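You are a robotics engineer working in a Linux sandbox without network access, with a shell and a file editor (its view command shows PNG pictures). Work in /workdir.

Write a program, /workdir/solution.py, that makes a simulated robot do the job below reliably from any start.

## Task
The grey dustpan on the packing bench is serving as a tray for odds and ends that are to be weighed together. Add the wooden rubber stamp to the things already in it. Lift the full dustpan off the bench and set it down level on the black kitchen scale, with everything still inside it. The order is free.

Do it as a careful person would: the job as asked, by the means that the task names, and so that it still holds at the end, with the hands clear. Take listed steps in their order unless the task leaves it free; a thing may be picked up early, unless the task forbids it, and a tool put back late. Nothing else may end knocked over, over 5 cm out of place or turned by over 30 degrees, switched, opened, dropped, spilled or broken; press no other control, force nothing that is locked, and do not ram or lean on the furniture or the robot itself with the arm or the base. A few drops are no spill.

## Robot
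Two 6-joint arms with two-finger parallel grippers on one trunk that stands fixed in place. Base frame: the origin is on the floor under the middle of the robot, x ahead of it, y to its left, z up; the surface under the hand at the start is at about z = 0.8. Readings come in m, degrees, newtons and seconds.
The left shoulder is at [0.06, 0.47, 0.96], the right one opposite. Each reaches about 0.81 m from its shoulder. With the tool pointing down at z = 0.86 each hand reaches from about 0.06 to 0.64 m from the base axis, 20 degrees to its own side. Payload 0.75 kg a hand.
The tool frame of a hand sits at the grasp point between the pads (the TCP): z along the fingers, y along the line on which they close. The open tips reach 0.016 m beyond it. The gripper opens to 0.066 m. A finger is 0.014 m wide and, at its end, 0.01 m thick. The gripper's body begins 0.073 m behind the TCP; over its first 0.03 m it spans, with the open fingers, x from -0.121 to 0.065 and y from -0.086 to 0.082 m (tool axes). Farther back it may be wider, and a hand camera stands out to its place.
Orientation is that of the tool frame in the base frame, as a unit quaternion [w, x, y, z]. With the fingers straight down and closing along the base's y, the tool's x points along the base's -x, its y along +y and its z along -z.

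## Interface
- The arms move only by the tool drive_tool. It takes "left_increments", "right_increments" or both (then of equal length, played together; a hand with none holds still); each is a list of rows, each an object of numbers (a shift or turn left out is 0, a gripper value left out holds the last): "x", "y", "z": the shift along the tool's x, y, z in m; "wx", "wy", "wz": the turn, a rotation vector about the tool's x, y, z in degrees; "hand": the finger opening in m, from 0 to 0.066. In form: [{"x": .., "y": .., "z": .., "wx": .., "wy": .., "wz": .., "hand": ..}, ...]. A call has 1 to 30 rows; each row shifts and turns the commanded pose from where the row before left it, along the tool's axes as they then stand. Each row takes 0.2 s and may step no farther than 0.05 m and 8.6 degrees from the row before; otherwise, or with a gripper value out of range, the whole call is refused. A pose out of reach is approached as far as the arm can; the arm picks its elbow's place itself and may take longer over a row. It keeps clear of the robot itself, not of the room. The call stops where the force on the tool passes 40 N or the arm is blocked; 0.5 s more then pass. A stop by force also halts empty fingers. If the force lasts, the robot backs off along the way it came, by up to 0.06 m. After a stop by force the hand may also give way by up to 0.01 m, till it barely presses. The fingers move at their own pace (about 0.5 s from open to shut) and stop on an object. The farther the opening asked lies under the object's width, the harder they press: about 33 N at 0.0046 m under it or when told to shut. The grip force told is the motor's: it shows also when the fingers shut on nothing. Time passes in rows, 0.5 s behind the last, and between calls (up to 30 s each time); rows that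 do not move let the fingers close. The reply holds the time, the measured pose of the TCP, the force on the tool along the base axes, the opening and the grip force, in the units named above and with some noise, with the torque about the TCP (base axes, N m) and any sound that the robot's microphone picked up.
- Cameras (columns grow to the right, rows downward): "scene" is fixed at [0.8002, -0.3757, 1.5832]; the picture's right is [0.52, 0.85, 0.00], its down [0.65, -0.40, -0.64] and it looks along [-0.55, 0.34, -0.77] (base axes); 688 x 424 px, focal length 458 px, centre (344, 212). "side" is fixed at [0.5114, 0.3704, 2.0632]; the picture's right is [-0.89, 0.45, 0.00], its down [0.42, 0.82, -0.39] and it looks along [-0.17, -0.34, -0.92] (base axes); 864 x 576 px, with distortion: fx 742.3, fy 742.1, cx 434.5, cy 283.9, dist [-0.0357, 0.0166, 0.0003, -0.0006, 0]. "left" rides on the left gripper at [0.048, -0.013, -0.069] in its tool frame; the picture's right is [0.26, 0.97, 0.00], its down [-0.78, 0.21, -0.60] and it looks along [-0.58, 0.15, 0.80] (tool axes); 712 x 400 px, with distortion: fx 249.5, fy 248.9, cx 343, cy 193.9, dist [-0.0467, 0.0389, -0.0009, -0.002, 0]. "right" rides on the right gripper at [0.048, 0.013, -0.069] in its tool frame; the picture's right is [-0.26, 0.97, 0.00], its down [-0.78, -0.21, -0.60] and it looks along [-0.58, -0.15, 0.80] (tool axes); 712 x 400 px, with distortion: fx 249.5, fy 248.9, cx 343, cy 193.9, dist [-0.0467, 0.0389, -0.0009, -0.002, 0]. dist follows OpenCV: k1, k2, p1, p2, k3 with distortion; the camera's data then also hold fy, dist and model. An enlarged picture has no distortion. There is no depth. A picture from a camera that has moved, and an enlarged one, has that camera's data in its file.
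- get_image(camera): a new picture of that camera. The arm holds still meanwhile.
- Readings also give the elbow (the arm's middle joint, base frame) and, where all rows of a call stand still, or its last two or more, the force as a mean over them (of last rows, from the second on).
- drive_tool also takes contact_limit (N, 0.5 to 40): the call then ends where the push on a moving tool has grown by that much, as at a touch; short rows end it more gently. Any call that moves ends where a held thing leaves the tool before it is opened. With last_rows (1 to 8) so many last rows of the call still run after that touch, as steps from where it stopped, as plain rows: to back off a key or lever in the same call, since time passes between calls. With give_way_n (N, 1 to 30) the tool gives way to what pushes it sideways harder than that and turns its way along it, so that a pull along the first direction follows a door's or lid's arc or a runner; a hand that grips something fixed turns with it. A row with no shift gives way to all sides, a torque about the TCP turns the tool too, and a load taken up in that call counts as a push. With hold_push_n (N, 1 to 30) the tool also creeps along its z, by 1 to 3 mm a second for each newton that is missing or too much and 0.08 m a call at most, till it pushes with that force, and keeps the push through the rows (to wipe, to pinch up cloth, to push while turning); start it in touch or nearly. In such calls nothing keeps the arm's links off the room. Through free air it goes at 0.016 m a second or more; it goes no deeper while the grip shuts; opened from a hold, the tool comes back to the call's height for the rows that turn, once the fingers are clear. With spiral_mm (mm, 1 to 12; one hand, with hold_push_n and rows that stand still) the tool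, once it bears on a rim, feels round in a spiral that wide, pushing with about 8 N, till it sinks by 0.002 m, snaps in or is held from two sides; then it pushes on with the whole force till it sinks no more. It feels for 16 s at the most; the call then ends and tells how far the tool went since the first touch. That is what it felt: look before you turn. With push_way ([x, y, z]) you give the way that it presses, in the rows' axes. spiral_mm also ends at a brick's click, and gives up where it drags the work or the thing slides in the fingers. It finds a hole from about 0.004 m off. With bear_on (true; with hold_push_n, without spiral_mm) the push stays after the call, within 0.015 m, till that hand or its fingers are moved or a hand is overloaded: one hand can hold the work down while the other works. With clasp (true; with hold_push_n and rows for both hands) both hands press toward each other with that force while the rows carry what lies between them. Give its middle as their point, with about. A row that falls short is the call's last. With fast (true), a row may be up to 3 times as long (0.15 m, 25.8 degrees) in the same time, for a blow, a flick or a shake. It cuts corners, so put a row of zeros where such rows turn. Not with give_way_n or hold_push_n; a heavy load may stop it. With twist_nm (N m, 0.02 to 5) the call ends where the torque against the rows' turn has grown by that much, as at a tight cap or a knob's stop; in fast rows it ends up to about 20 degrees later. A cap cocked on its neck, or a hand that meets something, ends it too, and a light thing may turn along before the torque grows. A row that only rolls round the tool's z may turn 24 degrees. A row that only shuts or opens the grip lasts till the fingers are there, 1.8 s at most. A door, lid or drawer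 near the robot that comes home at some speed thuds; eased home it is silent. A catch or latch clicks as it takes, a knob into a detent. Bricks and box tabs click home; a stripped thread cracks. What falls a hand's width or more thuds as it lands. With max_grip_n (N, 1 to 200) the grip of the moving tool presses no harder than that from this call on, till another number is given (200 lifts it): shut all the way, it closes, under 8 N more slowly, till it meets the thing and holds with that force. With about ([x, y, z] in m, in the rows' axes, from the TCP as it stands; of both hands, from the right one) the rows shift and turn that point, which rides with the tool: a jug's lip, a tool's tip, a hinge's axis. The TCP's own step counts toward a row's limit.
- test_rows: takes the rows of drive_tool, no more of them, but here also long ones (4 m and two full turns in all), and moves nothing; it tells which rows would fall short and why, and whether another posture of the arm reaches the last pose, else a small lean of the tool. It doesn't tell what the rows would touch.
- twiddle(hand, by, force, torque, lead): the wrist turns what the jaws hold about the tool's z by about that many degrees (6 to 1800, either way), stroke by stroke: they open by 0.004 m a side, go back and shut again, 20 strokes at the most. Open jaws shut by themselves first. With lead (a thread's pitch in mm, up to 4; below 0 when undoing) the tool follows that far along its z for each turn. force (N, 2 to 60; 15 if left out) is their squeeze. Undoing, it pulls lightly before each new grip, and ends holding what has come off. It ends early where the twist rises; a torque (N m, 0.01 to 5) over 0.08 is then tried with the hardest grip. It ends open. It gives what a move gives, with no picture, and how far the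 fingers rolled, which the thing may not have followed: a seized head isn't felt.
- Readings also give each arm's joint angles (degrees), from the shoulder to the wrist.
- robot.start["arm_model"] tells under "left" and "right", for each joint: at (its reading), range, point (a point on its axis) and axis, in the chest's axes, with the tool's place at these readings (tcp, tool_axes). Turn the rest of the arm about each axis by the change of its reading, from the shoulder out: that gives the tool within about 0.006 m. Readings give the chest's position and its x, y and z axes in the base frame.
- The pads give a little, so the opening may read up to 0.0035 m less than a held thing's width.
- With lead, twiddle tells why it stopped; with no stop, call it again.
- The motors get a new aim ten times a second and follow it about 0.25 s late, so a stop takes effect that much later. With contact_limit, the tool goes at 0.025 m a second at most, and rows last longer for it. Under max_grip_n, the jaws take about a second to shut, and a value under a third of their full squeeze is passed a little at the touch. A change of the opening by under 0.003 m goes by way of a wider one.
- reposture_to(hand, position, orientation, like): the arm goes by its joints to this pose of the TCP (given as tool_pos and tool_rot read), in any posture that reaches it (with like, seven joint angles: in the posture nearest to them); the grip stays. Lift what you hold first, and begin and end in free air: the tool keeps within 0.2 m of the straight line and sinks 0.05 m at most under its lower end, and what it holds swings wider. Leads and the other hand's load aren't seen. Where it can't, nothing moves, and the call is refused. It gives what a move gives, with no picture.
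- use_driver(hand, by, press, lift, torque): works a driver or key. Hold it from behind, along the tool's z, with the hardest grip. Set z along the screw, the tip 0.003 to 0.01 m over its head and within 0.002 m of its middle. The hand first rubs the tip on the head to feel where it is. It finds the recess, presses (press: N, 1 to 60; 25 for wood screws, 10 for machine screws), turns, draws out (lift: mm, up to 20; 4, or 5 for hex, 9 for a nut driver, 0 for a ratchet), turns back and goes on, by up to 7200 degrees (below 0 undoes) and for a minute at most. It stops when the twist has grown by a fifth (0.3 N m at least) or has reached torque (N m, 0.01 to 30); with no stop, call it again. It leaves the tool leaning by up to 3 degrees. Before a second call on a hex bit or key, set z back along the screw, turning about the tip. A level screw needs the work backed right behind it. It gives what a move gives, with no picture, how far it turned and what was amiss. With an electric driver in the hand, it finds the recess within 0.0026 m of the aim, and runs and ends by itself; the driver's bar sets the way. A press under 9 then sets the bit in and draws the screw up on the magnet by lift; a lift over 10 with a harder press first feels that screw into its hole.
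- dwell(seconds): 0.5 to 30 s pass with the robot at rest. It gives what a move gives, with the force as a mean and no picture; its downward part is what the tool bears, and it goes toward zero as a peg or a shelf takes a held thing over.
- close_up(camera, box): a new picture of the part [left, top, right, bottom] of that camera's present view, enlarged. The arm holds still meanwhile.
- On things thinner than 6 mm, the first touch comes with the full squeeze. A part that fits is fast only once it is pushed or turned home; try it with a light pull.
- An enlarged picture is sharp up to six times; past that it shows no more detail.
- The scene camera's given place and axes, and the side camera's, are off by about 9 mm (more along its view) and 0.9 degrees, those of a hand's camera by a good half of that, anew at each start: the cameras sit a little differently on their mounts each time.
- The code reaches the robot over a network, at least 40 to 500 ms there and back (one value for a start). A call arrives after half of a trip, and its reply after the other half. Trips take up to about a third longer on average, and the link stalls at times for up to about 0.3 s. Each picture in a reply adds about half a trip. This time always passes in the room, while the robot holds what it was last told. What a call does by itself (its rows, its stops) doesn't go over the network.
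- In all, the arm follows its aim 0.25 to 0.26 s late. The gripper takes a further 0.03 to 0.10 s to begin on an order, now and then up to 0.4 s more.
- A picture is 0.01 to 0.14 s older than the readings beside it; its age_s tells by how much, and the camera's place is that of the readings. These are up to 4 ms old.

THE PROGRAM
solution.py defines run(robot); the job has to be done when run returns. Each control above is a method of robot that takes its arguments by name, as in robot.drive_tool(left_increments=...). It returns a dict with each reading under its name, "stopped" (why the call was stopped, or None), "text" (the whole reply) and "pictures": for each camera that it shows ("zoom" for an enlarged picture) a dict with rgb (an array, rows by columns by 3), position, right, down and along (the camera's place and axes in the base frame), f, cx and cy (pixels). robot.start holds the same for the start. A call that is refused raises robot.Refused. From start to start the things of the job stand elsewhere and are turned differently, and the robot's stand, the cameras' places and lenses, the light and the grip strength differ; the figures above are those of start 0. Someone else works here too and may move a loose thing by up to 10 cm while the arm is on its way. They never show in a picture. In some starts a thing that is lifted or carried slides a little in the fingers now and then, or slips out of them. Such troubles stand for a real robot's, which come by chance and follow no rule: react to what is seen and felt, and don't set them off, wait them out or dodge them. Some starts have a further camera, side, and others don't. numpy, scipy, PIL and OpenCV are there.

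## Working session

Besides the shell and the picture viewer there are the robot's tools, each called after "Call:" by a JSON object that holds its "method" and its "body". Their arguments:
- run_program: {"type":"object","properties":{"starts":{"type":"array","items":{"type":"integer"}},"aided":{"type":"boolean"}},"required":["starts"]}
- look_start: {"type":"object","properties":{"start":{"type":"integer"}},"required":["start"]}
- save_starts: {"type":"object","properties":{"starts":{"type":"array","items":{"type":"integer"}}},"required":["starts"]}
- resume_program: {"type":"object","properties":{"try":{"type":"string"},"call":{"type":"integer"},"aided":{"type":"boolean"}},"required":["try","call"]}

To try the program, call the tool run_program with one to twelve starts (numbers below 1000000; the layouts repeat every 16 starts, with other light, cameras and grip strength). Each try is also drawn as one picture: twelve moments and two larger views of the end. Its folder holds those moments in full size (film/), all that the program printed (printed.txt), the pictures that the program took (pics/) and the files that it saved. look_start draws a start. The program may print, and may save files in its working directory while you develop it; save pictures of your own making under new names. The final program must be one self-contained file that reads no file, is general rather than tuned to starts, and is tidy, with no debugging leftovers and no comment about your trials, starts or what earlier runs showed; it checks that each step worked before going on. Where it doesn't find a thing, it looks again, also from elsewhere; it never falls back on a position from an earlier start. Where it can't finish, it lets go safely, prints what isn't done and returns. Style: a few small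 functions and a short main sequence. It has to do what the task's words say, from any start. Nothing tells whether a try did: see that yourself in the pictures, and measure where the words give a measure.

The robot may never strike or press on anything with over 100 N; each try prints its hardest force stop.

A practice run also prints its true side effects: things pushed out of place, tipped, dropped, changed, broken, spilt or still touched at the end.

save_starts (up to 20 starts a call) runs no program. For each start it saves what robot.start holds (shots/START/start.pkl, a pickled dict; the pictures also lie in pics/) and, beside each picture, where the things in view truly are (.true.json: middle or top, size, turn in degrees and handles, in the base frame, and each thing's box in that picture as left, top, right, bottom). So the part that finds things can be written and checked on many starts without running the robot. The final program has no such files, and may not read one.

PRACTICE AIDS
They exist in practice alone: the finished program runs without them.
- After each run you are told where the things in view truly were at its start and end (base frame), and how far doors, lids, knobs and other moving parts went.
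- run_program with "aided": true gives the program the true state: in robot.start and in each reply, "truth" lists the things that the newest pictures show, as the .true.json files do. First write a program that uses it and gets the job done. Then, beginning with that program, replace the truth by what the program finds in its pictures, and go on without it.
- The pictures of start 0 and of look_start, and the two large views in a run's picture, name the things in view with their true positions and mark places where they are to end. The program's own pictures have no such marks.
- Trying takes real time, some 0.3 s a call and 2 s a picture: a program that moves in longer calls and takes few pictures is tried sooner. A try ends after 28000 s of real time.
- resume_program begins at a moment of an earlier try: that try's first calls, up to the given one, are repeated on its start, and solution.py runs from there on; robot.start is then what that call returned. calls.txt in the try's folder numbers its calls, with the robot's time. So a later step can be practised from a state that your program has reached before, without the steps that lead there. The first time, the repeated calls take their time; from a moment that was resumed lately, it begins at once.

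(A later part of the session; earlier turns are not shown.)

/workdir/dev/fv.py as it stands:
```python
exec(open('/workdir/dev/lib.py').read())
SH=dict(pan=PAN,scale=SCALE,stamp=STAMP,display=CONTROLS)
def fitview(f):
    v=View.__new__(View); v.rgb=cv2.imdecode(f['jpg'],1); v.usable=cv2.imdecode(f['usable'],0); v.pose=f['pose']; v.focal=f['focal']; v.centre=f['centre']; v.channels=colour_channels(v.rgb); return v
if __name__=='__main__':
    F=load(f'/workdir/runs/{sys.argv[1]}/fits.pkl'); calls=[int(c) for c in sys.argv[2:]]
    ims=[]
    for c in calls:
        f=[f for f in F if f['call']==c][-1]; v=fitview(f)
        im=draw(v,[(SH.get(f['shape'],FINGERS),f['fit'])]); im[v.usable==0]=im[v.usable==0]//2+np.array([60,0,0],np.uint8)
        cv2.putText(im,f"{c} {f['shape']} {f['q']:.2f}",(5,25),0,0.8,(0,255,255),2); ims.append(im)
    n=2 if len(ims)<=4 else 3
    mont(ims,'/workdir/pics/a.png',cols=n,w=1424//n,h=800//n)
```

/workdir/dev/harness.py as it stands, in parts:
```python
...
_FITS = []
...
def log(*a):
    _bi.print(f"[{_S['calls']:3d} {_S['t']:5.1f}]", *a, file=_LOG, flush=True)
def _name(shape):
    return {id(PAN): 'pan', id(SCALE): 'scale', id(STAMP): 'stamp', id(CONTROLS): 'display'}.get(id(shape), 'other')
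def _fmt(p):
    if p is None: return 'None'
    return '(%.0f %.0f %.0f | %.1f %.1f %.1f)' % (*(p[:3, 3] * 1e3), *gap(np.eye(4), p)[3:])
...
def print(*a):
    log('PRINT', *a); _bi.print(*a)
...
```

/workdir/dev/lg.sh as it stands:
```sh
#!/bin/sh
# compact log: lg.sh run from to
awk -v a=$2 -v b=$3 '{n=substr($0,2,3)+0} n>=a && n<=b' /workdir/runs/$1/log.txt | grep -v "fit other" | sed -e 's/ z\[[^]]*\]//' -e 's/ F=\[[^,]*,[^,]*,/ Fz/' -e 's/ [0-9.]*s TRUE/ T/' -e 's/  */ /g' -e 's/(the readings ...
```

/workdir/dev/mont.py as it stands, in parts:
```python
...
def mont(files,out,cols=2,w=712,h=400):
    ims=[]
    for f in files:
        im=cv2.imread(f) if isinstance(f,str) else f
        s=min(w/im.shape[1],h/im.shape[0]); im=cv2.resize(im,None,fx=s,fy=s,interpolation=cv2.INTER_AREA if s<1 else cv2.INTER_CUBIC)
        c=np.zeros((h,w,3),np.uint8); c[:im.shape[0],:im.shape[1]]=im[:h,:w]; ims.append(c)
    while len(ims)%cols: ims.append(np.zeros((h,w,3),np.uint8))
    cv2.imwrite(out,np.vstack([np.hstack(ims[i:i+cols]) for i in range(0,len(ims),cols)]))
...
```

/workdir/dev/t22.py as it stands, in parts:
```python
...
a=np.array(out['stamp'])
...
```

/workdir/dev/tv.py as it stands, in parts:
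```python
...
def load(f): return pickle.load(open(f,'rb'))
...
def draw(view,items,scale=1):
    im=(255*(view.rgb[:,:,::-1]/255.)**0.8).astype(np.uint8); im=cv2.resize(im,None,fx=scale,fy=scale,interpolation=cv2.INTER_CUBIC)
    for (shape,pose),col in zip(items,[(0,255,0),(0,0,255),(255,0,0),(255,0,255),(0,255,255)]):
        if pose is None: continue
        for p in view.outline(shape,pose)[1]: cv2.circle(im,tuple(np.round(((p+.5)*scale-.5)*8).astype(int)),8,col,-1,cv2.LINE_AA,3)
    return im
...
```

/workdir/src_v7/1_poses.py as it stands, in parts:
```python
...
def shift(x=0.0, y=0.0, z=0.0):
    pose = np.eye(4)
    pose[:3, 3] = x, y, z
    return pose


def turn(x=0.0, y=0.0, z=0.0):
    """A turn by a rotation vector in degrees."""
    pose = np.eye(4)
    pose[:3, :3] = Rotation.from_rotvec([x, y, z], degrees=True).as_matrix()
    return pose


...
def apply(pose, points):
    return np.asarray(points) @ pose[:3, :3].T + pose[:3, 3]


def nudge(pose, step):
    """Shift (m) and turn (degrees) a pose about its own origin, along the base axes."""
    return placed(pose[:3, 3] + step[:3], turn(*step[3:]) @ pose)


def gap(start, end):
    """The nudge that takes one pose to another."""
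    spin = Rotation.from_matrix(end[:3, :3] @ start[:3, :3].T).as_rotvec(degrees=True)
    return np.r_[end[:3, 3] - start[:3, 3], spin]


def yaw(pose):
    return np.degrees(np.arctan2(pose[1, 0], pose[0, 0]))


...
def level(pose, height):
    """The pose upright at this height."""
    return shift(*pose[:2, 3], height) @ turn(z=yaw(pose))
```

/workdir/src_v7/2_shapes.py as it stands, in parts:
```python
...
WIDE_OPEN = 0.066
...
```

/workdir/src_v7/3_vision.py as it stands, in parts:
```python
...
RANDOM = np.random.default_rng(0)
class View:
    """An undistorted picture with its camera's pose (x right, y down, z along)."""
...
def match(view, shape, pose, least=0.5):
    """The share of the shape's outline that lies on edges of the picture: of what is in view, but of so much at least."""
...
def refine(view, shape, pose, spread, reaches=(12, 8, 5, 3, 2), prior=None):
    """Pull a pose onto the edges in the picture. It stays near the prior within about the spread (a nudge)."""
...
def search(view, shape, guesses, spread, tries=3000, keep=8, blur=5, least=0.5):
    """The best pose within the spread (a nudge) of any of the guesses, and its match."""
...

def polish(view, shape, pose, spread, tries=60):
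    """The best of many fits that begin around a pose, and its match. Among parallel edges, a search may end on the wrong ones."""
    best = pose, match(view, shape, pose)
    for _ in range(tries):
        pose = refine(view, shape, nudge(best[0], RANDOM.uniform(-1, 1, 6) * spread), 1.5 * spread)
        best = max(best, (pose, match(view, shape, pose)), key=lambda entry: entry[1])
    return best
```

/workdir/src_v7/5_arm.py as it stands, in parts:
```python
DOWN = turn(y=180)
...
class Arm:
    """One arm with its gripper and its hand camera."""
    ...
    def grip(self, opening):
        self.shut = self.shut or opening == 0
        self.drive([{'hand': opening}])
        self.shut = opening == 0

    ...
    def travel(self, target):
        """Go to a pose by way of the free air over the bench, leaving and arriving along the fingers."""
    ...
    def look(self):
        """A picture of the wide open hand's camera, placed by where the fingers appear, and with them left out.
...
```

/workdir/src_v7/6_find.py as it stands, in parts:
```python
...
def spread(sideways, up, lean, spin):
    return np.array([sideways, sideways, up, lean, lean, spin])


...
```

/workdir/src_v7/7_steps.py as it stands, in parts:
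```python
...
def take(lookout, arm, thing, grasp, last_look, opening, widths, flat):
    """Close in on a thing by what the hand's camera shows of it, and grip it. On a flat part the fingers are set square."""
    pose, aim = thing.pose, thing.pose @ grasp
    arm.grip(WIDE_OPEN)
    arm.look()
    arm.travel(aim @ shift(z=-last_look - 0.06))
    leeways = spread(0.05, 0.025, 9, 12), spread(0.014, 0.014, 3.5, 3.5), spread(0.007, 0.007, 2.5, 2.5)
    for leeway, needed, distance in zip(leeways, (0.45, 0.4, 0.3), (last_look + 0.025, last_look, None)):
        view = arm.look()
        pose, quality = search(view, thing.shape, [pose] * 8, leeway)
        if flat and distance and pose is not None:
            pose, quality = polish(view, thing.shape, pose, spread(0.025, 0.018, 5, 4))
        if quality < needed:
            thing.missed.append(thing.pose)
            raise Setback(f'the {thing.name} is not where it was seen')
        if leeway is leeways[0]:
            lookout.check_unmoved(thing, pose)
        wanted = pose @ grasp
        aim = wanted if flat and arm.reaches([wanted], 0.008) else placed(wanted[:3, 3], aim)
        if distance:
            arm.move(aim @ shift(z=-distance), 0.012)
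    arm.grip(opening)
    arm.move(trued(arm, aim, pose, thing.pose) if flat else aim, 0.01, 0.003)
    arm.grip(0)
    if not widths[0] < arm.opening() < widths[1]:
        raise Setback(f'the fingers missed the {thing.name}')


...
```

```bash
cd /workdir; cat dev/lib.py | head -50; dev/lg.sh 047_start2083 95 112 200
```

```text
import pickle,glob,sys,json,time,os
for f in sorted(glob.glob('/workdir/src/*.py')): exec(compile(open(f).read(),f,'exec'))
exec('\n'.join(l for l in open('/workdir/dev/tv.py').read().split('\n') if not l.startswith("for f in ('geom'")))
[ 95 131.9] fit stamp scene q=0.70 (371 -8 840 | -3.7 -0.6 95.7) d[ 3 -3 7 -1 -2 0] T yaw 95.0 tilt 0 h[0.396, -0.019, 0.864]
[ 95 131.9] fit stamp scene q=0.70 (369 -5 834 | -2.1 -0.1 95.2) d[ 1 0 1 0 -1 -1] T yaw 95.0 tilt 0 h[0.396, -0.019, 0.864]
[ 95 131.9] plan right tool (330 -41 828 | 11.8 -11.8 89.6) -> (336 -301 852 | 11.9 -11.7 90.2) place (416 -260 824 | 0.0 0.0 0.7) 0.0s
[ 96 135.7] right grip 0.066 moved=[ 0.8 0.4 3.9 -0.4 -0.8 0.1] w=0.0660 g=0.1 Fz 1.5]
[ 98 140.1] right move (330 -77 963 | 11.8 -11.8 89.6) n=1 miss=[ 1.6 -5. -5.7 -0.7 0.2 -0.5] w=0.0660 g=0.1 Fz -3.7]
[ 99 140.1] fit pan right q=0.69 (429 20 806 | 3.9 -2.0 -2.5) d[19 20 6 4 -2 -3] T top[0.424, 0.003, 0.805] yaw -1.0 tilt 0 h[0.267, 0.004, 0.849]
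[ 99 140.1] polish pan q=0.69 (430 20 805 | 3.9 -2.0 -2.5) d[0 0 0 0 0 0]
[100 140.1] fit pan scene q=0.73 (409 2 796 | 0.1 1.5 0.3) d[ 1 -1 2 0 0 0] T top[0.424, 0.003, 0.805] yaw -1.0 tilt 0 h[0.267, 0.004, 0.849]
[100 140.1] fit pan scene q=0.73 (408 2 795 | 0.4 1.5 0.2) d[0 0 0 0 0 0] T top[0.424, 0.003, 0.805] yaw -1.0 tilt 0 h[0.267, 0.004, 0.849]
[101 144.1] right move (342 -52 927 | 13.0 -16.6 86.9) n=1 miss=[ 1.1 0. 1.8 -0.5 0. 0.6] w=0.0660 g=0.1 Fz 0.9]
[102 144.1] fit pan right q=0.71 (430 24 801 | 4.9 -3.4 -2.9) d[ 0 4 -4 1 -1 0] T top[0.424, 0.003, 0.805] yaw -1.0 tilt 0 h[0.267, 0.004, 0.849]
[102 144.1] polish pan q=0.72 (428 20 803 | 4.6 -3.2 -3.8) d[-2 -4 2 0 0 -1]
[104 147.8] right move (338 -43 899 | 12.4 -18.1 85.7) n=2 miss=[ 0.1 1.7 0.4 0.2 -0. -0.1] w=0.0660 g=0.0 Fz 5.0]
[105 147.8] fit pan right q=0.63 (425 15 805 | 4.1 -2.1 -3.1) d[-2 -5 2 0 1 1] T top[0.424, 0.003, 0.805] yaw -1.0 tilt 0 h[0.267, 0.004, 0.849]
[106 149.8] right grip 0.024 moved=[-0.9 -1. -2. -0.2 0.1 0. ] w=0.0242 g=0.0 Fz 2.6]
[108 152.8] right move (338 -27 826 | 12.9 -16.8 86.2) n=2 miss=[-0.7 -0.3 -0.7 -0.1 -0.1 0.1] w=0.0242 g=0.1 Fz 1.4]
[109 153.8] right grip 0 moved=[ 0.2 1.5 1. 0.5 0.2 -0. ] w=0.0025 g=32.7 Fz 5.3]
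[110 153.8] fit pan scene q=0.70 (407 2 797 | 0.1 2.3 -0.6) d[-2 0 2 0 1 -1] T top[0.422, 0.002, 0.805] yaw -1.0 tilt 0 h[0.265, 0.006, 0.849]
[110 153.8] fit pan scene q=0.69 (406 3 795 | 0.5 2.2 -0.8) d[-2 1 1 0 1 -1] T top[0.422, 0.002, 0.805] yaw -1.0 tilt 0 h[0.265, 0.006, 0.849]
[112 157.3] right move (338 -26 881 | 13.3 -17.0 86.2) n=2 miss=[-1.3 -0.5 -1.3 -0.3 0.2 0.3] w=0.0025 g=32.9 Fz -13.8]
```

```bash
cd /workdir; cat > dev/t68.py <<'E'
exec(open('/workdir/dev/lib.py').read())
import json
R='/workdir/runs/046_start2083/pics/'
def pic(n):
    d=json.load(open(R+n+'.json')); d['rgb']=cv2.imread(R+n+'.png')[...,::-1].copy(); return d
class Fake:
    start=pickle.load(open('/workdir/shots/2083/start.pkl','rb'))
    def get_image(s,camera): return {'pictures':{camera:pic(s.n)}}
r=Fake(); arm=Arm(r,'right'); V={}
for n in '016 020 024 027 116 119 122 124 136 139 143 145'.split():
    r.n=n+'_right'; V[n]=arm.look(); t=View(pic(r.n)).pose@inv(arm.mount)
    print(n,(t[:3,3]*1e3).round(),(gap(View(pic(r.n)).pose,V[n].pose)*[1e3,1e3,1e3,1,1,1]).round(1))
ims=[]
L=spread(0.05, 0.025, 9, 12), spread(0.014, 0.014, 3.5, 3.5), spread(0.007, 0.007, 2.5, 2.5)
for names in (('119','122','124'),('139','143','145')):
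    pose=shift(0.409,0.002,0.8)
    for n,l in zip(names,L):
        v=V[n]; pose,q=search(v,PAN,[pose]*8,l)
        if l is not L[2]: pose,q=polish(v,PAN,pose,spread(0.025, 0.018, 5, 4))
        p2,q2=polish(v,PAN,pose,spread(0.025, 0.018, 5, 4),200)
        g=[-0.0807,-0.04,0.028]
        print(n,'%.2f'%q,(apply(pose,g)*1e3).round(),gap(np.eye(4),pose)[3:].round(1),'| best %.2f'%q2,(apply(p2,g)*1e3).round())
        ims.append(draw(v,[(PAN,pose)]))
mont(ims,'/workdir/pics/a.png',cols=3,w=520,h=292)
E
python3 dev/t68.py
```

```text
016 [ 239. -470. 1125.] [ 5.2 -1.5  5.1 -0.3 -0.8  0.2]
020 [ 412. -150.  925.] [ 3.6  1.6  6.1  0.6 -0.9  0.1]
024 [ 453. -124.  903.] [ 3.6  1.6  6.1  0.5 -0.9  0.1]
027 [ 460. -118.  885.] [ 3.7  1.5  6.4  0.4 -0.8  0.2]
116 [ 237. -469. 1135.] [ 5.1 -1.6  5.2 -0.2 -0.9  0.2]
119 [335. -85. 960.] [ 1.6  6.3  3.5  0.9 -0.1  0.3]
122 [343. -53. 929.] [ 1.6  6.   4.1  0.9 -0.2  0.3]
124 [340. -41. 892.] [ 1.5  5.9  4.1  1.  -0.2  0.3]
136 [ 235. -476. 1129.] [ 5.2 -1.6  5.1 -0.2 -0.9  0.1]
139 [336. -78. 964.] [ 1.5  6.4  3.5  0.9 -0.2  0.3]
143 [345. -48. 925.] [ 1.8  5.9  4.1  0.9 -0.1  0.4]
145 [345. -35. 896.] [ 1.3  5.8  3.8  1.1 -0.2  0.2]
119 0.71 [347. -23. 827.] [ 3.6 -2.  -2.2] | best 0.71 [347. -23. 827.]
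122 0.71 [347. -15. 818.] [ 4.3 -3.9 -2.2] | best 0.71 [347. -15. 818.]
124 0.62 [350.  -1. 807.] [ 6.6 -6.7 -2. ] | best 0.62 [350.  -1. 807.]
139 0.70 [349. -17. 828.] [ 3.4 -1.9 -2.5] | best 0.70 [349. -17. 828.]
143 0.70 [350.  -9. 819.] [ 4.3 -3.7 -2.4] | best 0.70 [350.  -9. 819.]
145 0.66 [352.   2. 810.] [ 6.1 -6.  -2.2] | best 0.66 [352.   2. 810.]
```

View /workdir/pics/a.png

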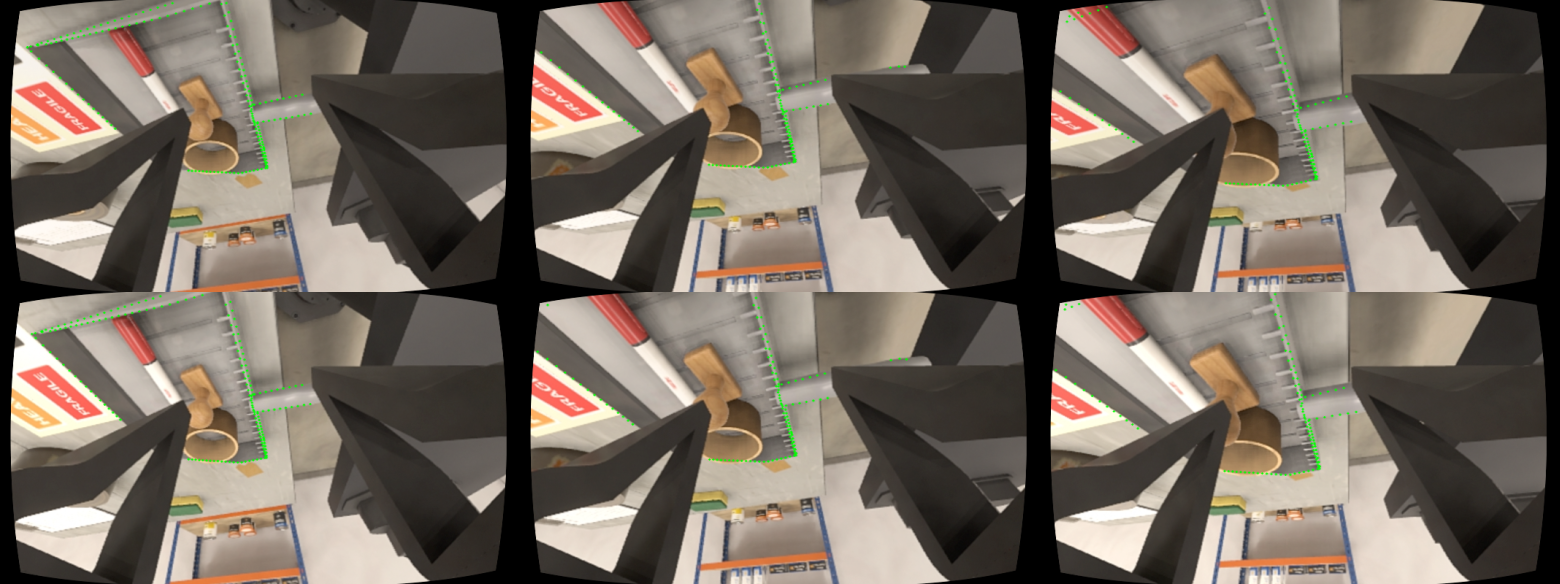

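Call:
{"method": "save_starts", "body": {"starts": [2059,2060,2061,2062,2063,2064,2065,2066,2067,2068,2069,2070,2071,2072,2073,2074,2075,2076]}}

```text
shots/2059: start.pkl, pics/000_scene.true.json, pics/000_right.true.json, pics/000_left.true.json, pics/000_side.true.json
shots/2060: start.pkl, pics/000_scene.true.json, pics/000_right.true.json, pics/000_left.true.json, pics/000_side.true.json
shots/2061: start.pkl, pics/000_scene.true.json, pics/000_right.true.json, pics/000_left.true.json, pics/000_side.true.json
shots/2062: start.pkl, pics/000_scene.true.json, pics/000_right.true.json, pics/000_left.true.json, pics/000_side.true.json
shots/2063: start.pkl, pics/000_scene.true.json, pics/000_right.true.json, pics/000_left.true.json, pics/000_side.true.json
shots/2064: start.pkl, pics/000_scene.true.json, pics/000_right.true.json, pics/000_left.true.json, pics/000_side.true.json
shots/2065: start.pkl, pics/000_scene.true.json, pics/000_right.true.json, pics/000_left.true.json, pics/000_side.true.json
shots/2066: start.pkl, pics/000_scene.true.json, pics/000_right.true.json, pics/000_left.true.json, pics/000_side.true.json
shots/2067: start.pkl, pics/000_scene.true.json, pics/000_right.true.json, pics/000_left.true.json, pics/000_side.true.json
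shots/2068: start.pkl, pics/000_scene.true.json, pics/000_right.true.json, pics/000_left.true.json, pics/000_side.true.json
shots/2069: start.pkl, pics/000_scene.true.json, pics/000_right.true.json, pics/000_left.true.json, pics/000_side.true.json
shots/2070: start.pkl, pics/000_scene.true.json, pics/000_right.true.json, pics/000_left.true.json, pics/000_side.true.json
shots/2071: start.pkl, pics/000_scene.true.json, pics/000_right.true.json, pics/000_left.true.json, pics/000_side.true.json
shots/2072: start.pkl, pics/000_scene.true.json, pics/000_right.true.json, pics/000_left.true.json, pics/000_side.true.json
shots/2073: start.pkl, pics/000_scene.true.json, pics/000_right.true.json, pics/000_left.true.json, pics/000_side.true.json
shots/2074: start.pkl, pics/000_scene.true.json, pics/000_right.true.json, pics/000_left.true.json, pics/000_side.true.json
shots/2075: start.pkl, pics/000_scene.true.json, pics/000_right.true.json, pics/000_left.true.json, pics/000_side.true.json
shots/2076: start.pkl, pics/000_scene.true.json, pics/000_right.true.json, pics/000_left.true.json, pics/000_side.true.json
```

Call:
{"method": "save_starts", "body": {"starts": [2077,2078,2079,2080,2081,2082,2084,2085,2086,2087,2088,2089,2090,2091,2092,2093,2094]}}

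```text
shots/2077: start.pkl, pics/000_scene.true.json, pics/000_right.true.json, pics/000_left.true.json, pics/000_side.true.json
shots/2078: start.pkl, pics/000_scene.true.json, pics/000_right.true.json, pics/000_left.true.json, pics/000_side.true.json
shots/2079: start.pkl, pics/000_scene.true.json, pics/000_right.true.json, pics/000_left.true.json, pics/000_side.true.json
shots/2080: start.pkl, pics/000_scene.true.json, pics/000_right.true.json, pics/000_left.true.json, pics/000_side.true.json
shots/2081: start.pkl, pics/000_scene.true.json, pics/000_right.true.json, pics/000_left.true.json, pics/000_side.true.json
shots/2082: start.pkl, pics/000_scene.true.json, pics/000_right.true.json, pics/000_left.true.json, pics/000_side.true.json
shots/2084: start.pkl, pics/000_scene.true.json, pics/000_right.true.json, pics/000_left.true.json, pics/000_side.true.json
shots/2085: start.pkl, pics/000_scene.true.json, pics/000_right.true.json, pics/000_left.true.json, pics/000_side.true.json
shots/2086: start.pkl, pics/000_scene.true.json, pics/000_right.true.json, pics/000_left.true.json, pics/000_side.true.json
shots/2087: start.pkl, pics/000_scene.true.json, pics/000_right.true.json, pics/000_left.true.json, pics/000_side.true.json
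shots/2088: start.pkl, pics/000_scene.true.json, pics/000_right.true.json, pics/000_left.true.json, pics/000_side.true.json
shots/2089: start.pkl, pics/000_scene.true.json, pics/000_right.true.json, pics/000_left.true.json, pics/000_side.true.json
shots/2090: start.pkl, pics/000_scene.true.json, pics/000_right.true.json, pics/000_left.true.json, pics/000_side.true.json
shots/2091: start.pkl, pics/000_scene.true.json, pics/000_right.true.json, pics/000_left.true.json, pics/000_side.true.json
shots/2092: start.pkl, pics/000_scene.true.json, pics/000_right.true.json, pics/000_left.true.json, pics/000_side.true.json
shots/2093: start.pkl, pics/000_scene.true.json, pics/000_right.true.json, pics/000_left.true.json, pics/000_side.true.json
shots/2094: start.pkl, pics/000_scene.true.json, pics/000_right.true.json, pics/000_left.true.json, pics/000_side.true.json
```

```bash
cd /workdir; cat dev/t64.py | head -30; grep -n "jpg" dev/harness.py; nproc
```

```text
# reference fits for the hand's looks at the pan
exec(open('/workdir/dev/fv.py').read().split("if __name__")[0])
from multiprocessing import Pool
def takes(shape):
    T=[]
    for d in sorted(glob.glob('/workdir/runs/0[2-9]*/fits.pkl')):
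        name=d.split('/')[-2]
        if name<'021': continue
        H=[f for f in load(d) if f['shape']==shape and f['tag'] in('left','right') and f['guess'] is not None]
        for i in range(len(H)-2):
            if [round(f['spread'][0],3) for f in H[i:i+3]]==[0.05,0.014,0.007]: T.append((name,H[i:i+3]))
    return T
def ref(t):
    name,H=t; rng=np.random.default_rng(0); out=[]
    f=H[1]; v=fitview(f); R=[(f['q'],f['fit'])]
    for n,leeway in ((70,spread(0.025,0.018,6,4)),(25,spread(0.01,0.008,3,2))):
        c=max(R,key=lambda r:r[0])[1]
        for k in range(n):
            p=refine(v,PAN,nudge(c,rng.uniform(-1,1,6)*leeway),spread(0.03,0.03,8,10),(12,8,5,3,2,2)); R.append((match(v,PAN,p),p))
    return max(R,key=lambda r:r[0])
if __name__=='__main__':
    cv2.setNumThreads(1)
    T=takes('pan'); print(len(T))
    with Pool(2) as p: R=p.map(ref,T)
    pickle.dump((T,R),open('/workdir/dev/panref.pkl','wb'))
    for (name,H),(q,p) in zip(T,R):
        g=[-0.0807,0.04 if H[0]['tag']=='left' else -0.04,0.028]
        d=(apply(H[1]['fit'],g)-apply(p,g))*1e3
        if norm(d)>5: print(name,H[1]['call'],H[1]['tag'],'q',[round(f['q'],2) for f in H],'ref %.2f'%q,d.round(),'ref-known',np.round(gap(H[0]['guess'],p)*[1e3,1e3,1e3,1,1,1]))
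    G=np.array([gap(H[0]['guess'],p)*[1e3,1e3,1e3,1,1,1] for (n,H),(q,p) in zip(T,R)])
31:        _FITS.append(dict(shape=n, call=_S['calls'], tag=getattr(view, 'tag', ''), jpg=cv2.imencode('.png', view.rgb)[1], usable=cv2.imencode('.png', view.usable)[1], pose=view.pose, focal=view.focal, centre=view.centre,
2
```

```bash
cd /workdir; cat > dev/t69.py <<'E'
# gather the pan takes of clean runs
exec(open('/workdir/dev/fv.py').read().split("if __name__")[0])
from multiprocessing import Pool
def one(d):
    R=d+'/pics/'
    def pic(n):
        p=json.load(open(R+n+'.json')); p['rgb']=cv2.imread(R+n+'.png')[...,::-1].copy(); return p
    class Fake:
        start=pickle.load(open(f'/workdir/shots/{d[-4:]}/start.pkl','rb'))
        def get_image(s,camera): return {'pictures':{camera:pic(s.n)}}
    r=Fake(); arms={s:Arm(r,s) for s in('left','right')}
    N=[os.path.basename(f)[:-4] for f in sorted(glob.glob(R+'*.png')) if ('left' in f or 'right' in f) and '000_' not in f]
    groups=[]
    for n in N:
        r.n=n; a=arms[n[4:]]; v=a.look(); t=View(pic(n)).pose@inv(a.mount)
        if t[2,3]>1.05: groups.append([]); continue
        groups[-1].append(dict(call=int(n[:3]),tag=n[4:],jpg=cv2.imencode('.png',v.rgb)[1],usable=cv2.imencode('.png',v.usable)[1],pose=v.pose,focal=v.focal,centre=v.centre,tool=t))
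    out=[]
    for H in groups[1:]:
        if len(H)!=3: continue
        t=H[0]['tool']@shift(z=0.14); side=1 if H[0]['tag']=='right' else -1
        g=shift(-0.0807,-0.04*side,0.028)@turn(z=90*side)@turn(y=-15)@DOWN
        p=t@inv(g); p=level(p,0); p[:3,3]=t[:3,3]-p[:3,:3]@g[:3,3]
        H[0]['guess']=p; out.append((d.split('/')[-1],H))
    return out
if __name__=='__main__':
    cv2.setNumThreads(1)
    with Pool(2) as p: O=p.map(one,sorted(glob.glob('/workdir/runs/04[456]_start*')))
    T2=[t for o in O for t in o]; print(len(T2),np.round([[*t[1][0]['guess'][:3,3],yaw(t[1][0]['guess'])] for t in T2],3)[:,2:].T)
    T,_=load('/workdir/dev/panref.pkl'); pickle.dump(T+T2,open('/workdir/dev/pantakes.pkl','wb'))
E
time python3 dev/t69.py
```

```text
81 [[ 0.803  0.794  0.8    0.797  0.797  0.802  0.799  0.8    0.795  0.805  0.798  0.801  0.804  0.8    0.799  0.8    0.797  0.797  0.797  0.803  0.797  0.801  0.797  0.803  0.8    0.8    0.801  0.803
   0.797  0.798  0.796  0.8    0.8    0.8    0.8    0.795  0.797  0.804  0.8    0.799  0.797  0.797  0.794  0.806  0.796  0.829  0.827  0.83   0.8    0.795  0.801  0.798  0.8    0.798  0.798  0.797
   0.8    0.796  0.801  0.824  0.802  0.796  0.802  0.797  0.798  0.794  0.8    0.798  0.799  0.807  0.795  0.796  0.802  0.798  0.798  0.796  0.803  0.797  0.795  0.802  0.798]
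 [ 0.398 -0.182 -1.744  0.438 -0.083 -0.3    3.399  5.536 -0.817 -0.451 -0.298 -0.638  0.12  -1.227 -0.067  0.882  0.131 -0.988 -0.442  0.547 -0.436  2.037  0.311  1.161  3.459  0.846 -0.346 -0.002
   0.357 -0.054  0.245  0.275  1.017  0.34   2.347 -0.287 -0.229 -0.349  0.693  0.46   0.324  0.555 -0.05   0.255 -0.419 -1.3   -3.26  -5.406  0.408 -1.139  0.004  0.841  0.899 -0.172 -0.394 -0.595
   1.279 -0.255 -0.199  0.11  -0.38  -2.035 -0.358 -1.738  0.123  0.181  0.89   1.129  0.476  0.213 -0.313 -0.445  0.602  0.681  1.123  1.522  0.206 -1.108 -0.986  0.501  0.506]]
real	1m48.470s
user	3m4.620s
sys	0m10.683s
```

```bash
cd /workdir; cat > dev/t70.py <<'E'
exec(open('/workdir/dev/fv.py').read().split("if __name__")[0])
from multiprocessing import Pool
T=load('/workdir/dev/pantakes.pkl')
L=spread(0.05, 0.025, 9, 12), spread(0.014, 0.014, 3.5, 3.5), spread(0.007, 0.007, 2.5, 2.5)
def gp(H,p): return apply(p,[-0.0807,0.04 if H[0]['tag']=='left' else -0.04,0.028])*1e3
def v7(i):
    name,H=T[i]; pose=H[0]['guess']; out=[]
    for f,l in zip(H,L):
        v=fitview(f); pose,q=search(v,PAN,[pose]*8,l)
        if l is not L[2]: pose,q=polish(v,PAN,pose,spread(0.025, 0.018, 5, 4))
        out.append((pose,q))
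    return out
def report(O,thr=9):
    D=np.array([[gp(H,o[k+1][0])-gp(H,o[k][0]) for k in(0,1)] for (n,H),o in zip(T,O)])
    print('mean q',np.mean([[q for p,q in o] for o in O],0).round(3),'med step',np.median(norm(D,axis=2),0).round(1),'total>8,12,16:',[(norm(D.sum(1),axis=1)>t).sum() for t in(8,12,16)])
    for i,((n,H),o,d) in enumerate(zip(T,O,D)):
        if norm(d.sum(0))>thr or norm(d,axis=1).max()>thr: print(i,n,H[0]['call'],H[0]['tag'],'q',' '.join('%.2f'%q for p,q in o),'g1-known',(gp(H,o[0][0])-gp(H,H[0]['guess'])).round().astype(int),d[0].round().astype(int),d[1].round().astype(int))
if __name__=='__main__':
    cv2.setNumThreads(1)
    with Pool(2) as p: O=p.map(v7,range(len(T)))
    pickle.dump(O,open('/workdir/dev/v7fits.pkl','wb')); report(O)
E
time python3 dev/t70.py
```

```text
mean q [0.726 0.71  0.677] med step [3.9 2.6] total>8,12,16: [np.int64(33), np.int64(4), np.int64(3)]
9 021_start207 46 left q 0.81 0.74 0.70 g1-known [-20 -16   9] [6 7 0] [ 1 -1 -6]
13 022_start205 117 right q 0.76 0.69 0.64 g1-known [-27   1   0] [  2   4 -11] [ 1 -4  5]
17 022_start209 87 right q 0.74 0.68 0.59 g1-known [-4 29 -1] [-3  6 -6] [-2 -2  2]
20 022_start212 50 left q 0.82 0.74 0.71 g1-known [-34  -5   5] [ 3 10 -2] [3 2 0]
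27 022_start215 86 right q 0.71 0.66 0.59 g1-known [ -6 -11  -6] [-1  6 -5] [0 2 0]
33 027_start1000 95 right q 0.72 0.68 0.62 g1-known [-15  24   3] [ -1   7 -10] [ 0 -6  2]
39 027_start143 55 left q 0.75 0.75 0.68 g1-known [ -3 -28   9] [ 4  6 -1] [ 3 -2 -5]
40 027_start143 90 left q 0.75 0.75 0.72 g1-known [ -4 -26   9] [ 5  5 -1] [ 0  2 -2]
41 027_start143 116 left q 0.75 0.75 0.71 g1-known [ -4 -28  10] [ 3  6 -2] [ 2  1 -3]
42 027_start143 147 left q 0.73 0.71 0.72 g1-known [ -2 -29   9] [4 7 0] [ 1  1 -4]
54 028_start208 99 right q 0.70 0.66 0.63 g1-known [30 -4 -8] [-1  5 -6] [-1  2  0]
62 028_start303 51 left q 0.75 0.73 0.70 g1-known [ -1 -14   5] [6 6 1] [ 1  2 -2]
65 028_start307 93 right q 0.65 0.66 0.66 g1-known [23 46  0] [-4 -3  0] [-2 -6  2]
67 028_start4 81 left q 0.79 0.74 0.72 g1-known [ -8 -13   4] [2 8 1] [2 2 0]
72 029_start324 120 right q 0.55 0.65 0.65 g1-known [ 43  83 -33] [-25 -90  65] [-3 -3  0]
78 030_start321 125 right q 0.69 0.67 0.63 g1-known [15 16 -2] [-2  7 -6] [-4 -4  3]
90 034_start2010 57 right q 0.74 0.69 0.66 g1-known [ 0  7 -1] [-4 -4  2] [ 0 -5  3]
136 042_start2052 54 left q 0.68 0.75 0.70 g1-known [  7 -12  -5] [-2 14  6] [ 3  3 -3]
138 042_start2052 116 right q 0.68 0.68 0.64 g1-known [11 11  3] [ 0  7 -8] [ 0 -1  0]
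143 044_start2060 108 right q 0.70 0.67 0.61 g1-known [16 -5 -1] [-3  4 -3] [-1  4 -2]
150 044_start2063 63 left q 0.72 0.75 0.68 g1-known [  0 -47   9] [ 2  6 -2] [ 2  2 -4]
151 044_start2063 98 left q 0.71 0.74 0.70 g1-known [ -3 -44   6] [ 3  5 -2] [ 2  4 -2]
155 044_start2065 107 right q 0.71 0.72 0.65 g1-known [19 23  1] [-1  7 -7] [-5 -4  4]
160 044_start2068 58 left q 0.75 0.75 0.72 g1-known [  7 -14   1] [1 5 3] [1 3 1]
187 045_start2079 66 left q 0.75 0.71 0.71 g1-known [ -3 -24   6] [6 7 1] [ 1 -2 -5]
188 045_start2079 118 right q 0.65 0.63 0.60 g1-known [ 4 14 -5] [ 2  8 -8] [-3 -4  7]
197 046_start2083 139 right q 0.70 0.70 0.66 g1-known [12 27 -1] [ 1  8 -9] [ 2 11 -9]
199 046_start2084 66 left q 0.79 0.76 0.74 g1-known [-19  -7   5] [ 2  4 -4] [3 4 2]
202 046_start2085 107 right q 0.69 0.67 0.59 g1-known [ 7 13 -3] [-1  9 -8] [-3 -3  8]
204 046_start2086 106 right q 0.73 0.70 0.62 g1-known [-11  23   2] [ 0  7 -9] [-2 -7  7]
real	6m2.484s
user	11m26.737s
sys	0m19.939s
```

```bash
cd /workdir; cat > dev/t71.py <<'E'
exec(open('/workdir/dev/t70.py').read().split("if __name__")[0])
O7=load('/workdir/dev/v7fits.pkl')
def agreed(views,shape,poses,slack,reaches):
    tracks=[[refine(v,shape,p,slack,reaches) for v in views] for p in poses]
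    best=max(tracks,key=lambda tr:sum(match(v,shape,p) for v,p in zip(views,tr)))
    return best[-1],match(views[-1],shape,best[-1])
def joint(a):
    i,s,reaches=a; name,H=T[i]; V=[fitview(f) for f in H]; o=O7[i]; out=[o[0]]; sl=spread(s,s,500*s,500*s)
    out.append(agreed(V[:2],PAN,[o[0][0],o[1][0]],sl,reaches))
    p3=search(V[2],PAN,[out[1][0]]*8,L[2])[0]
    out.append(agreed(V,PAN,[out[1][0],p3],sl,reaches))
    return out
if __name__=='__main__':
    cv2.setNumThreads(1)
    for s,reaches in ((0.002,(12,8,5,3,2)),(0.001,(12,8,5,3,2))):
        with Pool(2) as p: O=p.map(joint,[(i,s,reaches) for i in range(len(T))])
        print('==',s,reaches); report(O,11); pickle.dump(O,open(f'/workdir/dev/joint{s}.pkl','wb'))
        E=np.array([norm(gp(H,o[2][0])-gp(H,o7[2][0])) for (n,H),o,o7 in zip(T,O,O7)]); print('final vs v7',np.percentile(E,[50,90]).round(1),[(int(i),int(E[i])) for i in np.nonzero(E>6)[0]])
E
time python3 dev/t71.py
```

```text
Traceback (most recent call last):
  File "/workdir/dev/t71.py", line 1, in <module>
    exec(open('/workdir/dev/t70.py').read().split("if __name__")[0])
    ~~~~^^^^^^^^^^^^^^^^^^^^^^^^^^^^^^^^^^^^^^^^^^^^^^^^^^^^^^^^^^^^
  File "<string>", line 1
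    exec(open('/workdir/dev/fv.py').read().split("
                                                 ^
SyntaxError: unterminated string literal (detected at line 1)

real	0m0.029s
user	0m0.028s
sys	0m0.000s
```

```bash
cd /workdir; sed -i '1s/.*/exec(open("\/workdir\/dev\/t70.py").read().split("\\nif __name__")[0])/' dev/t71.py; time python3 dev/t71.py
```

```text
== 0.002 (12, 8, 5, 3, 2)
mean q [0.726 0.706 0.676] med step [3.  2.1] total>8,12,16: [np.int64(25), np.int64(6), np.int64(2)]
9 021_start207 46 left q 0.81 0.74 0.74 g1-known [-20 -16   9] [6 7 0] [ 2  3 -3]
20 022_start212 50 left q 0.82 0.75 0.71 g1-known [-34  -5   5] [ 3 10 -2] [3 1 0]
33 027_start1000 95 right q 0.72 0.68 0.61 g1-known [-15  24   3] [ -1   7 -10] [ 1 -5  2]
42 027_start143 147 left q 0.73 0.73 0.72 g1-known [ -2 -29   9] [ 4  8 -1] [ 2  3 -2]
62 028_start303 51 left q 0.75 0.72 0.69 g1-known [ -1 -14   5] [6 7 1] [ 2  3 -1]
72 029_start324 120 right q 0.55 0.65 0.65 g1-known [ 43  83 -33] [-25 -90  65] [-3 -2  0]
136 042_start2052 54 left q 0.68 0.75 0.70 g1-known [  7 -12  -5] [-2 14  7] [ 3  2 -3]
150 044_start2063 63 left q 0.72 0.74 0.67 g1-known [  0 -47   9] [ 2  6 -2] [ 1  4 -2]
151 044_start2063 98 left q 0.71 0.74 0.67 g1-known [ -3 -44   6] [ 3  6 -2] [ 2  4 -1]
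187 045_start2079 66 left q 0.75 0.71 0.72 g1-known [ -3 -24   6] [6 7 2] [1 3 0]
final vs v7 [0.7 4.3] [(9, 6), (54, 9), (90, 8), (96, 6), (111, 6), (138, 7), (142, 6), (143, 11), (169, 8), (187, 7), (197, 31), (202, 7), (204, 8)]
== 0.001 (12, 8, 5, 3, 2)
mean q [0.726 0.703 0.672] med step [2.6 1.7] total>8,12,16: [np.int64(17), np.int64(4), np.int64(2)]
9 021_start207 46 left q 0.81 0.74 0.71 g1-known [-20 -16   9] [6 7 0] [ 2  2 -3]
20 022_start212 50 left q 0.82 0.74 0.71 g1-known [-34  -5   5] [ 3 10 -2] [3 1 0]
42 027_start143 147 left q 0.73 0.71 0.71 g1-known [ -2 -29   9] [3 8 0] [ 2  2 -2]
72 029_start324 120 right q 0.55 0.65 0.65 g1-known [ 43  83 -33] [-25 -90  65] [-3 -3  0]
136 042_start2052 54 left q 0.68 0.75 0.69 g1-known [  7 -12  -5] [-2 14  7] [ 3  3 -1]
final vs v7 [1.4 5.3] [(40, 6), (48, 6), (54, 9), (65, 11), (90, 9), (138, 6), (143, 9), (151, 7), (169, 8), (171, 7), (188, 6), (190, 6), (197, 27), (200, 6), (202, 6)]
real	2m34.909s
user	4m49.472s
sys	0m11.044s
```

```bash
cd /workdir; cat > dev/t72.py <<'E'
exec(open("/workdir/dev/t71.py").read().split("\nif __name__")[0])
sl=spread(0.002,0.002,1,1)
def one(i):
    name,H=T[i]; V=[fitview(f) for f in H]; o=O7[i]; res=[]
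    for margin in (0.03,0.06):
        out=[o[0]]; inf=[]
        for k in (1,2):
            new=o[1] if k==1 else search(V[2],PAN,[out[1][0]]*8,L[2])
            near=refine(V[k],PAN,out[-1][0],sl); q=match(V[k],PAN,near)
            out.append((near,q) if q>new[1]-margin else new); inf.append((q,new[1],norm(gp(H,near)-gp(H,new[0]))))
        res.append((out,inf))
    moved=[]
    for d in ((0.015,0),(-0.015,0),(0,0.015)):
        p=refine(V[1],PAN,shift(*d)@o[0][0],sl); moved.append((match(V[1],PAN,p)-o[1][1],norm(gp(H,p)-gp(H,o[1][0]))))
    return res,moved
if __name__=='__main__':
    cv2.setNumThreads(1)
    with Pool(2) as p: R=p.map(one,range(len(T)))
    J=load('/workdir/dev/joint0.002.pkl')
    for m in (0,1):
        O=[r[0][m][0] for r in R]; report(O,13)
        E=np.array([norm(gp(H,o[2][0])-gp(H,o7[2][0])) for (n,H),o,o7 in zip(T,O,J)]); print('final vs joint',np.percentile(E,[50,90]).round(1),[(int(i),int(E[i])) for i in np.nonzero(E>6)[0]])
    for i in (13,33,72,136,155,188,196,197,202,204): print(i,np.round(R[i][0][1][1],2).tolist())
    M=np.array([r[1] for r in R]); print('moved, stale pose kept with error >8mm:',[((M[...,0]>-m)&(M[...,1]>8)).sum(0) for m in(0.03,0.06)])
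E
time python3 dev/t72.py
```

```text
mean q [0.726 0.702 0.671] med step [2.5 1.7] total>8,12,16: [np.int64(20), np.int64(7), np.int64(3)]
9 021_start207 46 left q 0.81 0.74 0.74 g1-known [-20 -16   9] [6 7 0] [ 2  4 -3]
72 029_start324 120 right q 0.55 0.65 0.65 g1-known [ 43  83 -33] [-25 -90  65] [-3 -2  0]
136 042_start2052 54 left q 0.68 0.75 0.69 g1-known [  7 -12  -5] [-2 14  6] [ 3  3 -3]
197 046_start2083 139 right q 0.70 0.70 0.66 g1-known [12 27 -1] [ 1  8 -9] [ 2 11 -8]
final vs joint [1.3 4.9] [(12, 6), (17, 8), (27, 6), (32, 6), (33, 7), (35, 6), (59, 6), (68, 6), (96, 6), (105, 7), (126, 6), (134, 6), (137, 6), (140, 6), (197, 31), (202, 11)]
mean q [0.726 0.699 0.669] med step [2.4 1.7] total>8,12,16: [np.int64(13), np.int64(5), np.int64(2)]
9 021_start207 46 left q 0.81 0.74 0.74 g1-known [-20 -16   9] [6 7 0] [ 2  4 -3]
72 029_start324 120 right q 0.55 0.65 0.62 g1-known [ 43  83 -33] [-25 -90  65] [-1 -2  0]
136 042_start2052 54 left q 0.68 0.75 0.69 g1-known [  7 -12  -5] [-2 14  6] [ 3  3 -3]
final vs joint [1.6 5.2] [(12, 6), (17, 8), (27, 6), (32, 6), (33, 7), (35, 6), (49, 6), (59, 6), (68, 6), (92, 7), (105, 7), (114, 6), (126, 6), (134, 6), (137, 6), (140, 6), (187, 7), (204, 9)]
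13 [[0.68, 0.69, 10.57], [0.63, 0.64, 2.81]]
33 [[0.66, 0.68, 11.49], [0.6, 0.62, 2.81]]
72 [[0.33, 0.65, 111.02], [0.62, 0.65, 1.92]]
136 [[0.68, 0.75, 15.02], [0.69, 0.69, 0.14]]
155 [[0.69, 0.72, 10.0], [0.65, 0.65, 3.6]]
188 [[0.63, 0.63, 11.29], [0.61, 0.62, 2.07]]
196 [[0.67, 0.7, 4.43], [0.64, 0.64, 3.04]]
197 [[0.66, 0.7, 13.62], [0.64, 0.64, 3.01]]
202 [[0.63, 0.67, 13.35], [0.59, 0.59, 0.61]]
204 [[0.65, 0.7, 12.48], [0.61, 0.62, 0.87]]
moved, stale pose kept with error >8mm: [array([0, 2, 1]), array([1, 6, 4])]
real	2m10.307s
user	4m3.108s
sys	0m9.948s
```

```bash
cd /workdir; python3 - <<'E'
p='src/3_vision.py'; s=open(p).read()
old=s[s.index("def polish("):]
new='''def polish(view, shape, pose, spread, tries=60):
    """The best of many fits that begin around a pose. Among parallel edges, a search may end on the wrong ones."""
    best = pose, match(view, shape, pose)
    for _ in range(tries):
        pose = refine(view, shape, nudge(best[0], RANDOM.uniform(-1, 1, 6) * spread), 1.5 * spread)
        best = max(best, (pose, match(view, shape, pose)), key=lambda entry: entry[1])
    return best[0]


def agreed(views, shape, poses, spread):
    """Of these poses the one that fits all the pictures best, as the last one shows it, and its match there."""
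    tracks = [[refine(view, shape, pose, spread) for view in views] for pose in poses]
    best = max(tracks, key=lambda track: sum(match(view, shape, pose) for view, pose in zip(views, track)))
    return best[-1], match(views[-1], shape, best[-1])


'''
s=s.replace(old,new); open(p,'w').write(s)
p='src/7_steps.py'; s=open(p).read()
old=s[s.index("    pose, aim = thing.pose, thing.pose @ grasp\n"):s.index("        if quality < needed:\n            thing.missed")]
new='''    pose, aim, views = thing.pose, thing.pose @ grasp, []
    arm.grip(WIDE_OPEN)
    arm.look()
    arm.travel(aim @ shift(z=-last_look - 0.06))
    leeways = spread(0.05, 0.025, 9, 12), spread(0.014, 0.014, 3.5, 3.5), spread(0.007, 0.007, 2.5, 2.5)
    for leeway, needed, distance in zip(leeways, (0.45, 0.4, 0.3), (last_look + 0.025, last_look, None)):
        views.append(arm.look())
        before, (pose, quality) = pose, search(views[-1], thing.shape, [pose] * 8, leeway)
        if flat and pose is not None:
            pose = polish(views[-1], thing.shape, pose, spread(0.025, 0.018, 5, 4))
            pose, quality = agreed(views, thing.shape, (before, pose), spread(0.002, 0.002, 1, 1))
'''
s=s.replace(old,new); open(p,'w').write(s)
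E
tail -c 200 src_v7/3_vision.py | cat -A | tail -4; grep -n "polish" dev/harness.py
cat > dev/t73.py <<'E'
exec(open("/workdir/dev/t71.py").read().split("\nif __name__")[0])
def v8(i):
    name,H=T[i]; pose=nudge(H[0]['guess'],np.random.default_rng(i).uniform(-1,1,6)*spread(0.004,0.002,0.5,0.5)); out=[]; views=[]
    for f,l in zip(H,L):
        views.append(fitview(f))
        before,(pose,q)=pose,search(views[-1],PAN,[pose]*8,l)
        pose=polish(views[-1],PAN,pose,spread(0.025, 0.018, 5, 4))
        pose,q=agreed(views,PAN,(before,pose),spread(0.002,0.002,1,1))
        out.append((pose,q))
    return out
if __name__=='__main__':
    cv2.setNumThreads(1)
    with Pool(2) as p: O=p.map(v8,range(len(T)))
    pickle.dump(O,open('/workdir/dev/v8fits.pkl','wb')); report(O,12)
    J=load('/workdir/dev/joint0.002.pkl')
    E=np.array([norm(gp(H,o[2][0])-gp(H,o7[2][0])) for (n,H),o,o7 in zip(T,O,J)]); print('final vs joint',np.percentile(E,[50,90]).round(1),[(int(i),int(E[i])) for i in np.nonzero(E>6)[0]]); print('min q',np.min([[q for p,q in o] for o in O],0))
E
time python3 dev/t73.py
```

```text
        best = max(best, (pose, match(view, shape, pose)), key=lambda entry: entry[1])$
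    return best$
$
$
34:_polish = polish
35:def polish(view, shape, pose, *a, **k):
36:    p, q = _polish(view, shape, pose, *a, **k); _FITS[-1].update(fit=p, q=q)
37:    log(f"  polish {_name(shape)} q={q:.2f} {_fmt(p)} d{np.round(gap(pose, p) * [1e3, 1e3, 1e3, 1, 1, 1], 0).astype(int)}"); return p, qmultiprocessing.pool.RemoteTraceback: 
"""
Traceback (most recent call last):
  File "/workdir/dev/t73.py", line 8, in v8
    pose,q=agreed(views,PAN,(before,pose),spread(0.002,0.002,1,1))
           ~~~~~~^^^^^^^^^^^^^^^^^^^^^^^^^^^^^^^^^^^^^^^^^^^^^^^^^
TypeError: agreed() missing 1 required positional argument: 'reaches'
"""

The above exception was the direct cause of the following exception:

Traceback (most recent call last):
  File "/workdir/dev/t73.py", line 13, in <module>
    with Pool(2) as p: O=p.map(v8,range(len(T)))
                         ~~~~~^^^^^^^^^^^^^^^^^^
TypeError: agreed() missing 1 required positional argument: 'reaches'

real	0m8.966s
user	0m14.349s
sys	0m0.650s
```

```bash
cd /workdir; sed -i '1s/t71/t70/' dev/t73.py
python3 - <<'E'
p='/workdir/dev/harness.py'; s=open(p).read()
a=s.index("_polish = polish"); b=s.index("return p, q",s.index("  polish {"))+len("return p, q")
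s=s[:a]+'''_agreed = agreed
def agreed(views, shape, poses, *a, **k):
    p, q = _agreed(views, shape, poses, *a, **k); _FITS[-1].update(fit=p, q=q)
    log(f"  agreed {_name(shape)} q={q:.2f} {_fmt(p)} d{np.round(gap(poses[1], p) * [1e3, 1e3, 1e3, 1, 1, 1], 0).astype(int)}"); return p, q'''+s[b:]
open(p,'w').write(s)
E
time python3 dev/t73.py
```

```text
mean q [0.724 0.705 0.675] med step [2.9 2.2] total>8,12,16: [np.int64(21), np.int64(3), np.int64(0)]
9 021_start207 46 left q 0.79 0.70 0.74 g1-known [-20 -16   9] [ 6  3 -2] [1 9 0]
20 022_start212 50 left q 0.82 0.75 0.71 g1-known [-34  -5   6] [ 3 10 -2] [3 1 0]
136 042_start2052 54 left q 0.74 0.76 0.70 g1-known [ 6 -8 -1] [-3  8  2] [ 4  4 -2]
final vs joint [0.3 3.6] [(1, 7), (4, 6), (33, 8), (57, 6), (72, 110), (80, 8), (138, 6), (169, 6), (187, 7)]
min q [0.5444 0.3434 0.4343]
real	7m57.531s
user	15m11.370s
sys	0m19.728s
```

```bash
cd /workdir; cat > dev/t74.py <<'E'
exec(open("/workdir/dev/t70.py").read().split("\nif __name__")[0])
O=load('/workdir/dev/v8fits.pkl'); O7=load('/workdir/dev/v7fits.pkl'); n,H=T[72]; V=[fitview(f) for f in H]
print(n,[round(f['q'],2) for f in H],[ (gp(H,f['fit'])-gp(H,H[0]['guess'])).round() for f in H])
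print([(round(q,2),(gp(H,p)-gp(H,H[0]['guess'])).round(),gap(H[0]['guess'],p)[3:].round()) for p,q in O[72]])
p=refine(V[0],PAN,O7[72][1][0],spread(0.01,0.01,3,3)); print(match(V[0],PAN,p),(gp(H,p)-gp(H,H[0]['guess'])).round(),gap(H[0]['guess'],p)[3:].round())
mont([draw(V[0],[(PAN,O[72][0][0])]),draw(V[0],[(PAN,p)]),draw(V[1],[(PAN,O7[72][1][0])])],'/workdir/pics/a.png',cols=3,w=520,h=292)
G=np.array([np.r_[gp(H,o[0][0])-gp(H,H[0]['guess']),gap(H[0]['guess'],o[0][0])[3:]] for (n,H),o in zip(T,O)]); print(np.sort(np.abs(G),0)[-4:].round())
E
python3 dev/t74.py
```

```text
029_start324 [0.5, 0.58, 0.58] [array([37., 31.,  4.]), array([21., 22., 12.]), array([28., 31., -4.])]
[(0.54, array([ 43.,  81., -31.]), array([-5., -6., -3.])), (0.34, array([ 42.,  77., -31.]), array([-7., -6., -2.])), (0.43, array([ 39.,  77., -34.]), array([-5., -8., -3.]))]
0.6449475773499372 [18. -3. 30.] [-8.  3. -4.]
[[34. 46. 14. 10.  5.  9.]
 [35. 46. 17. 10.  5. 10.]
 [40. 52. 27. 10.  6. 10.]
 [43. 81. 31. 10.  6. 10.]]
```

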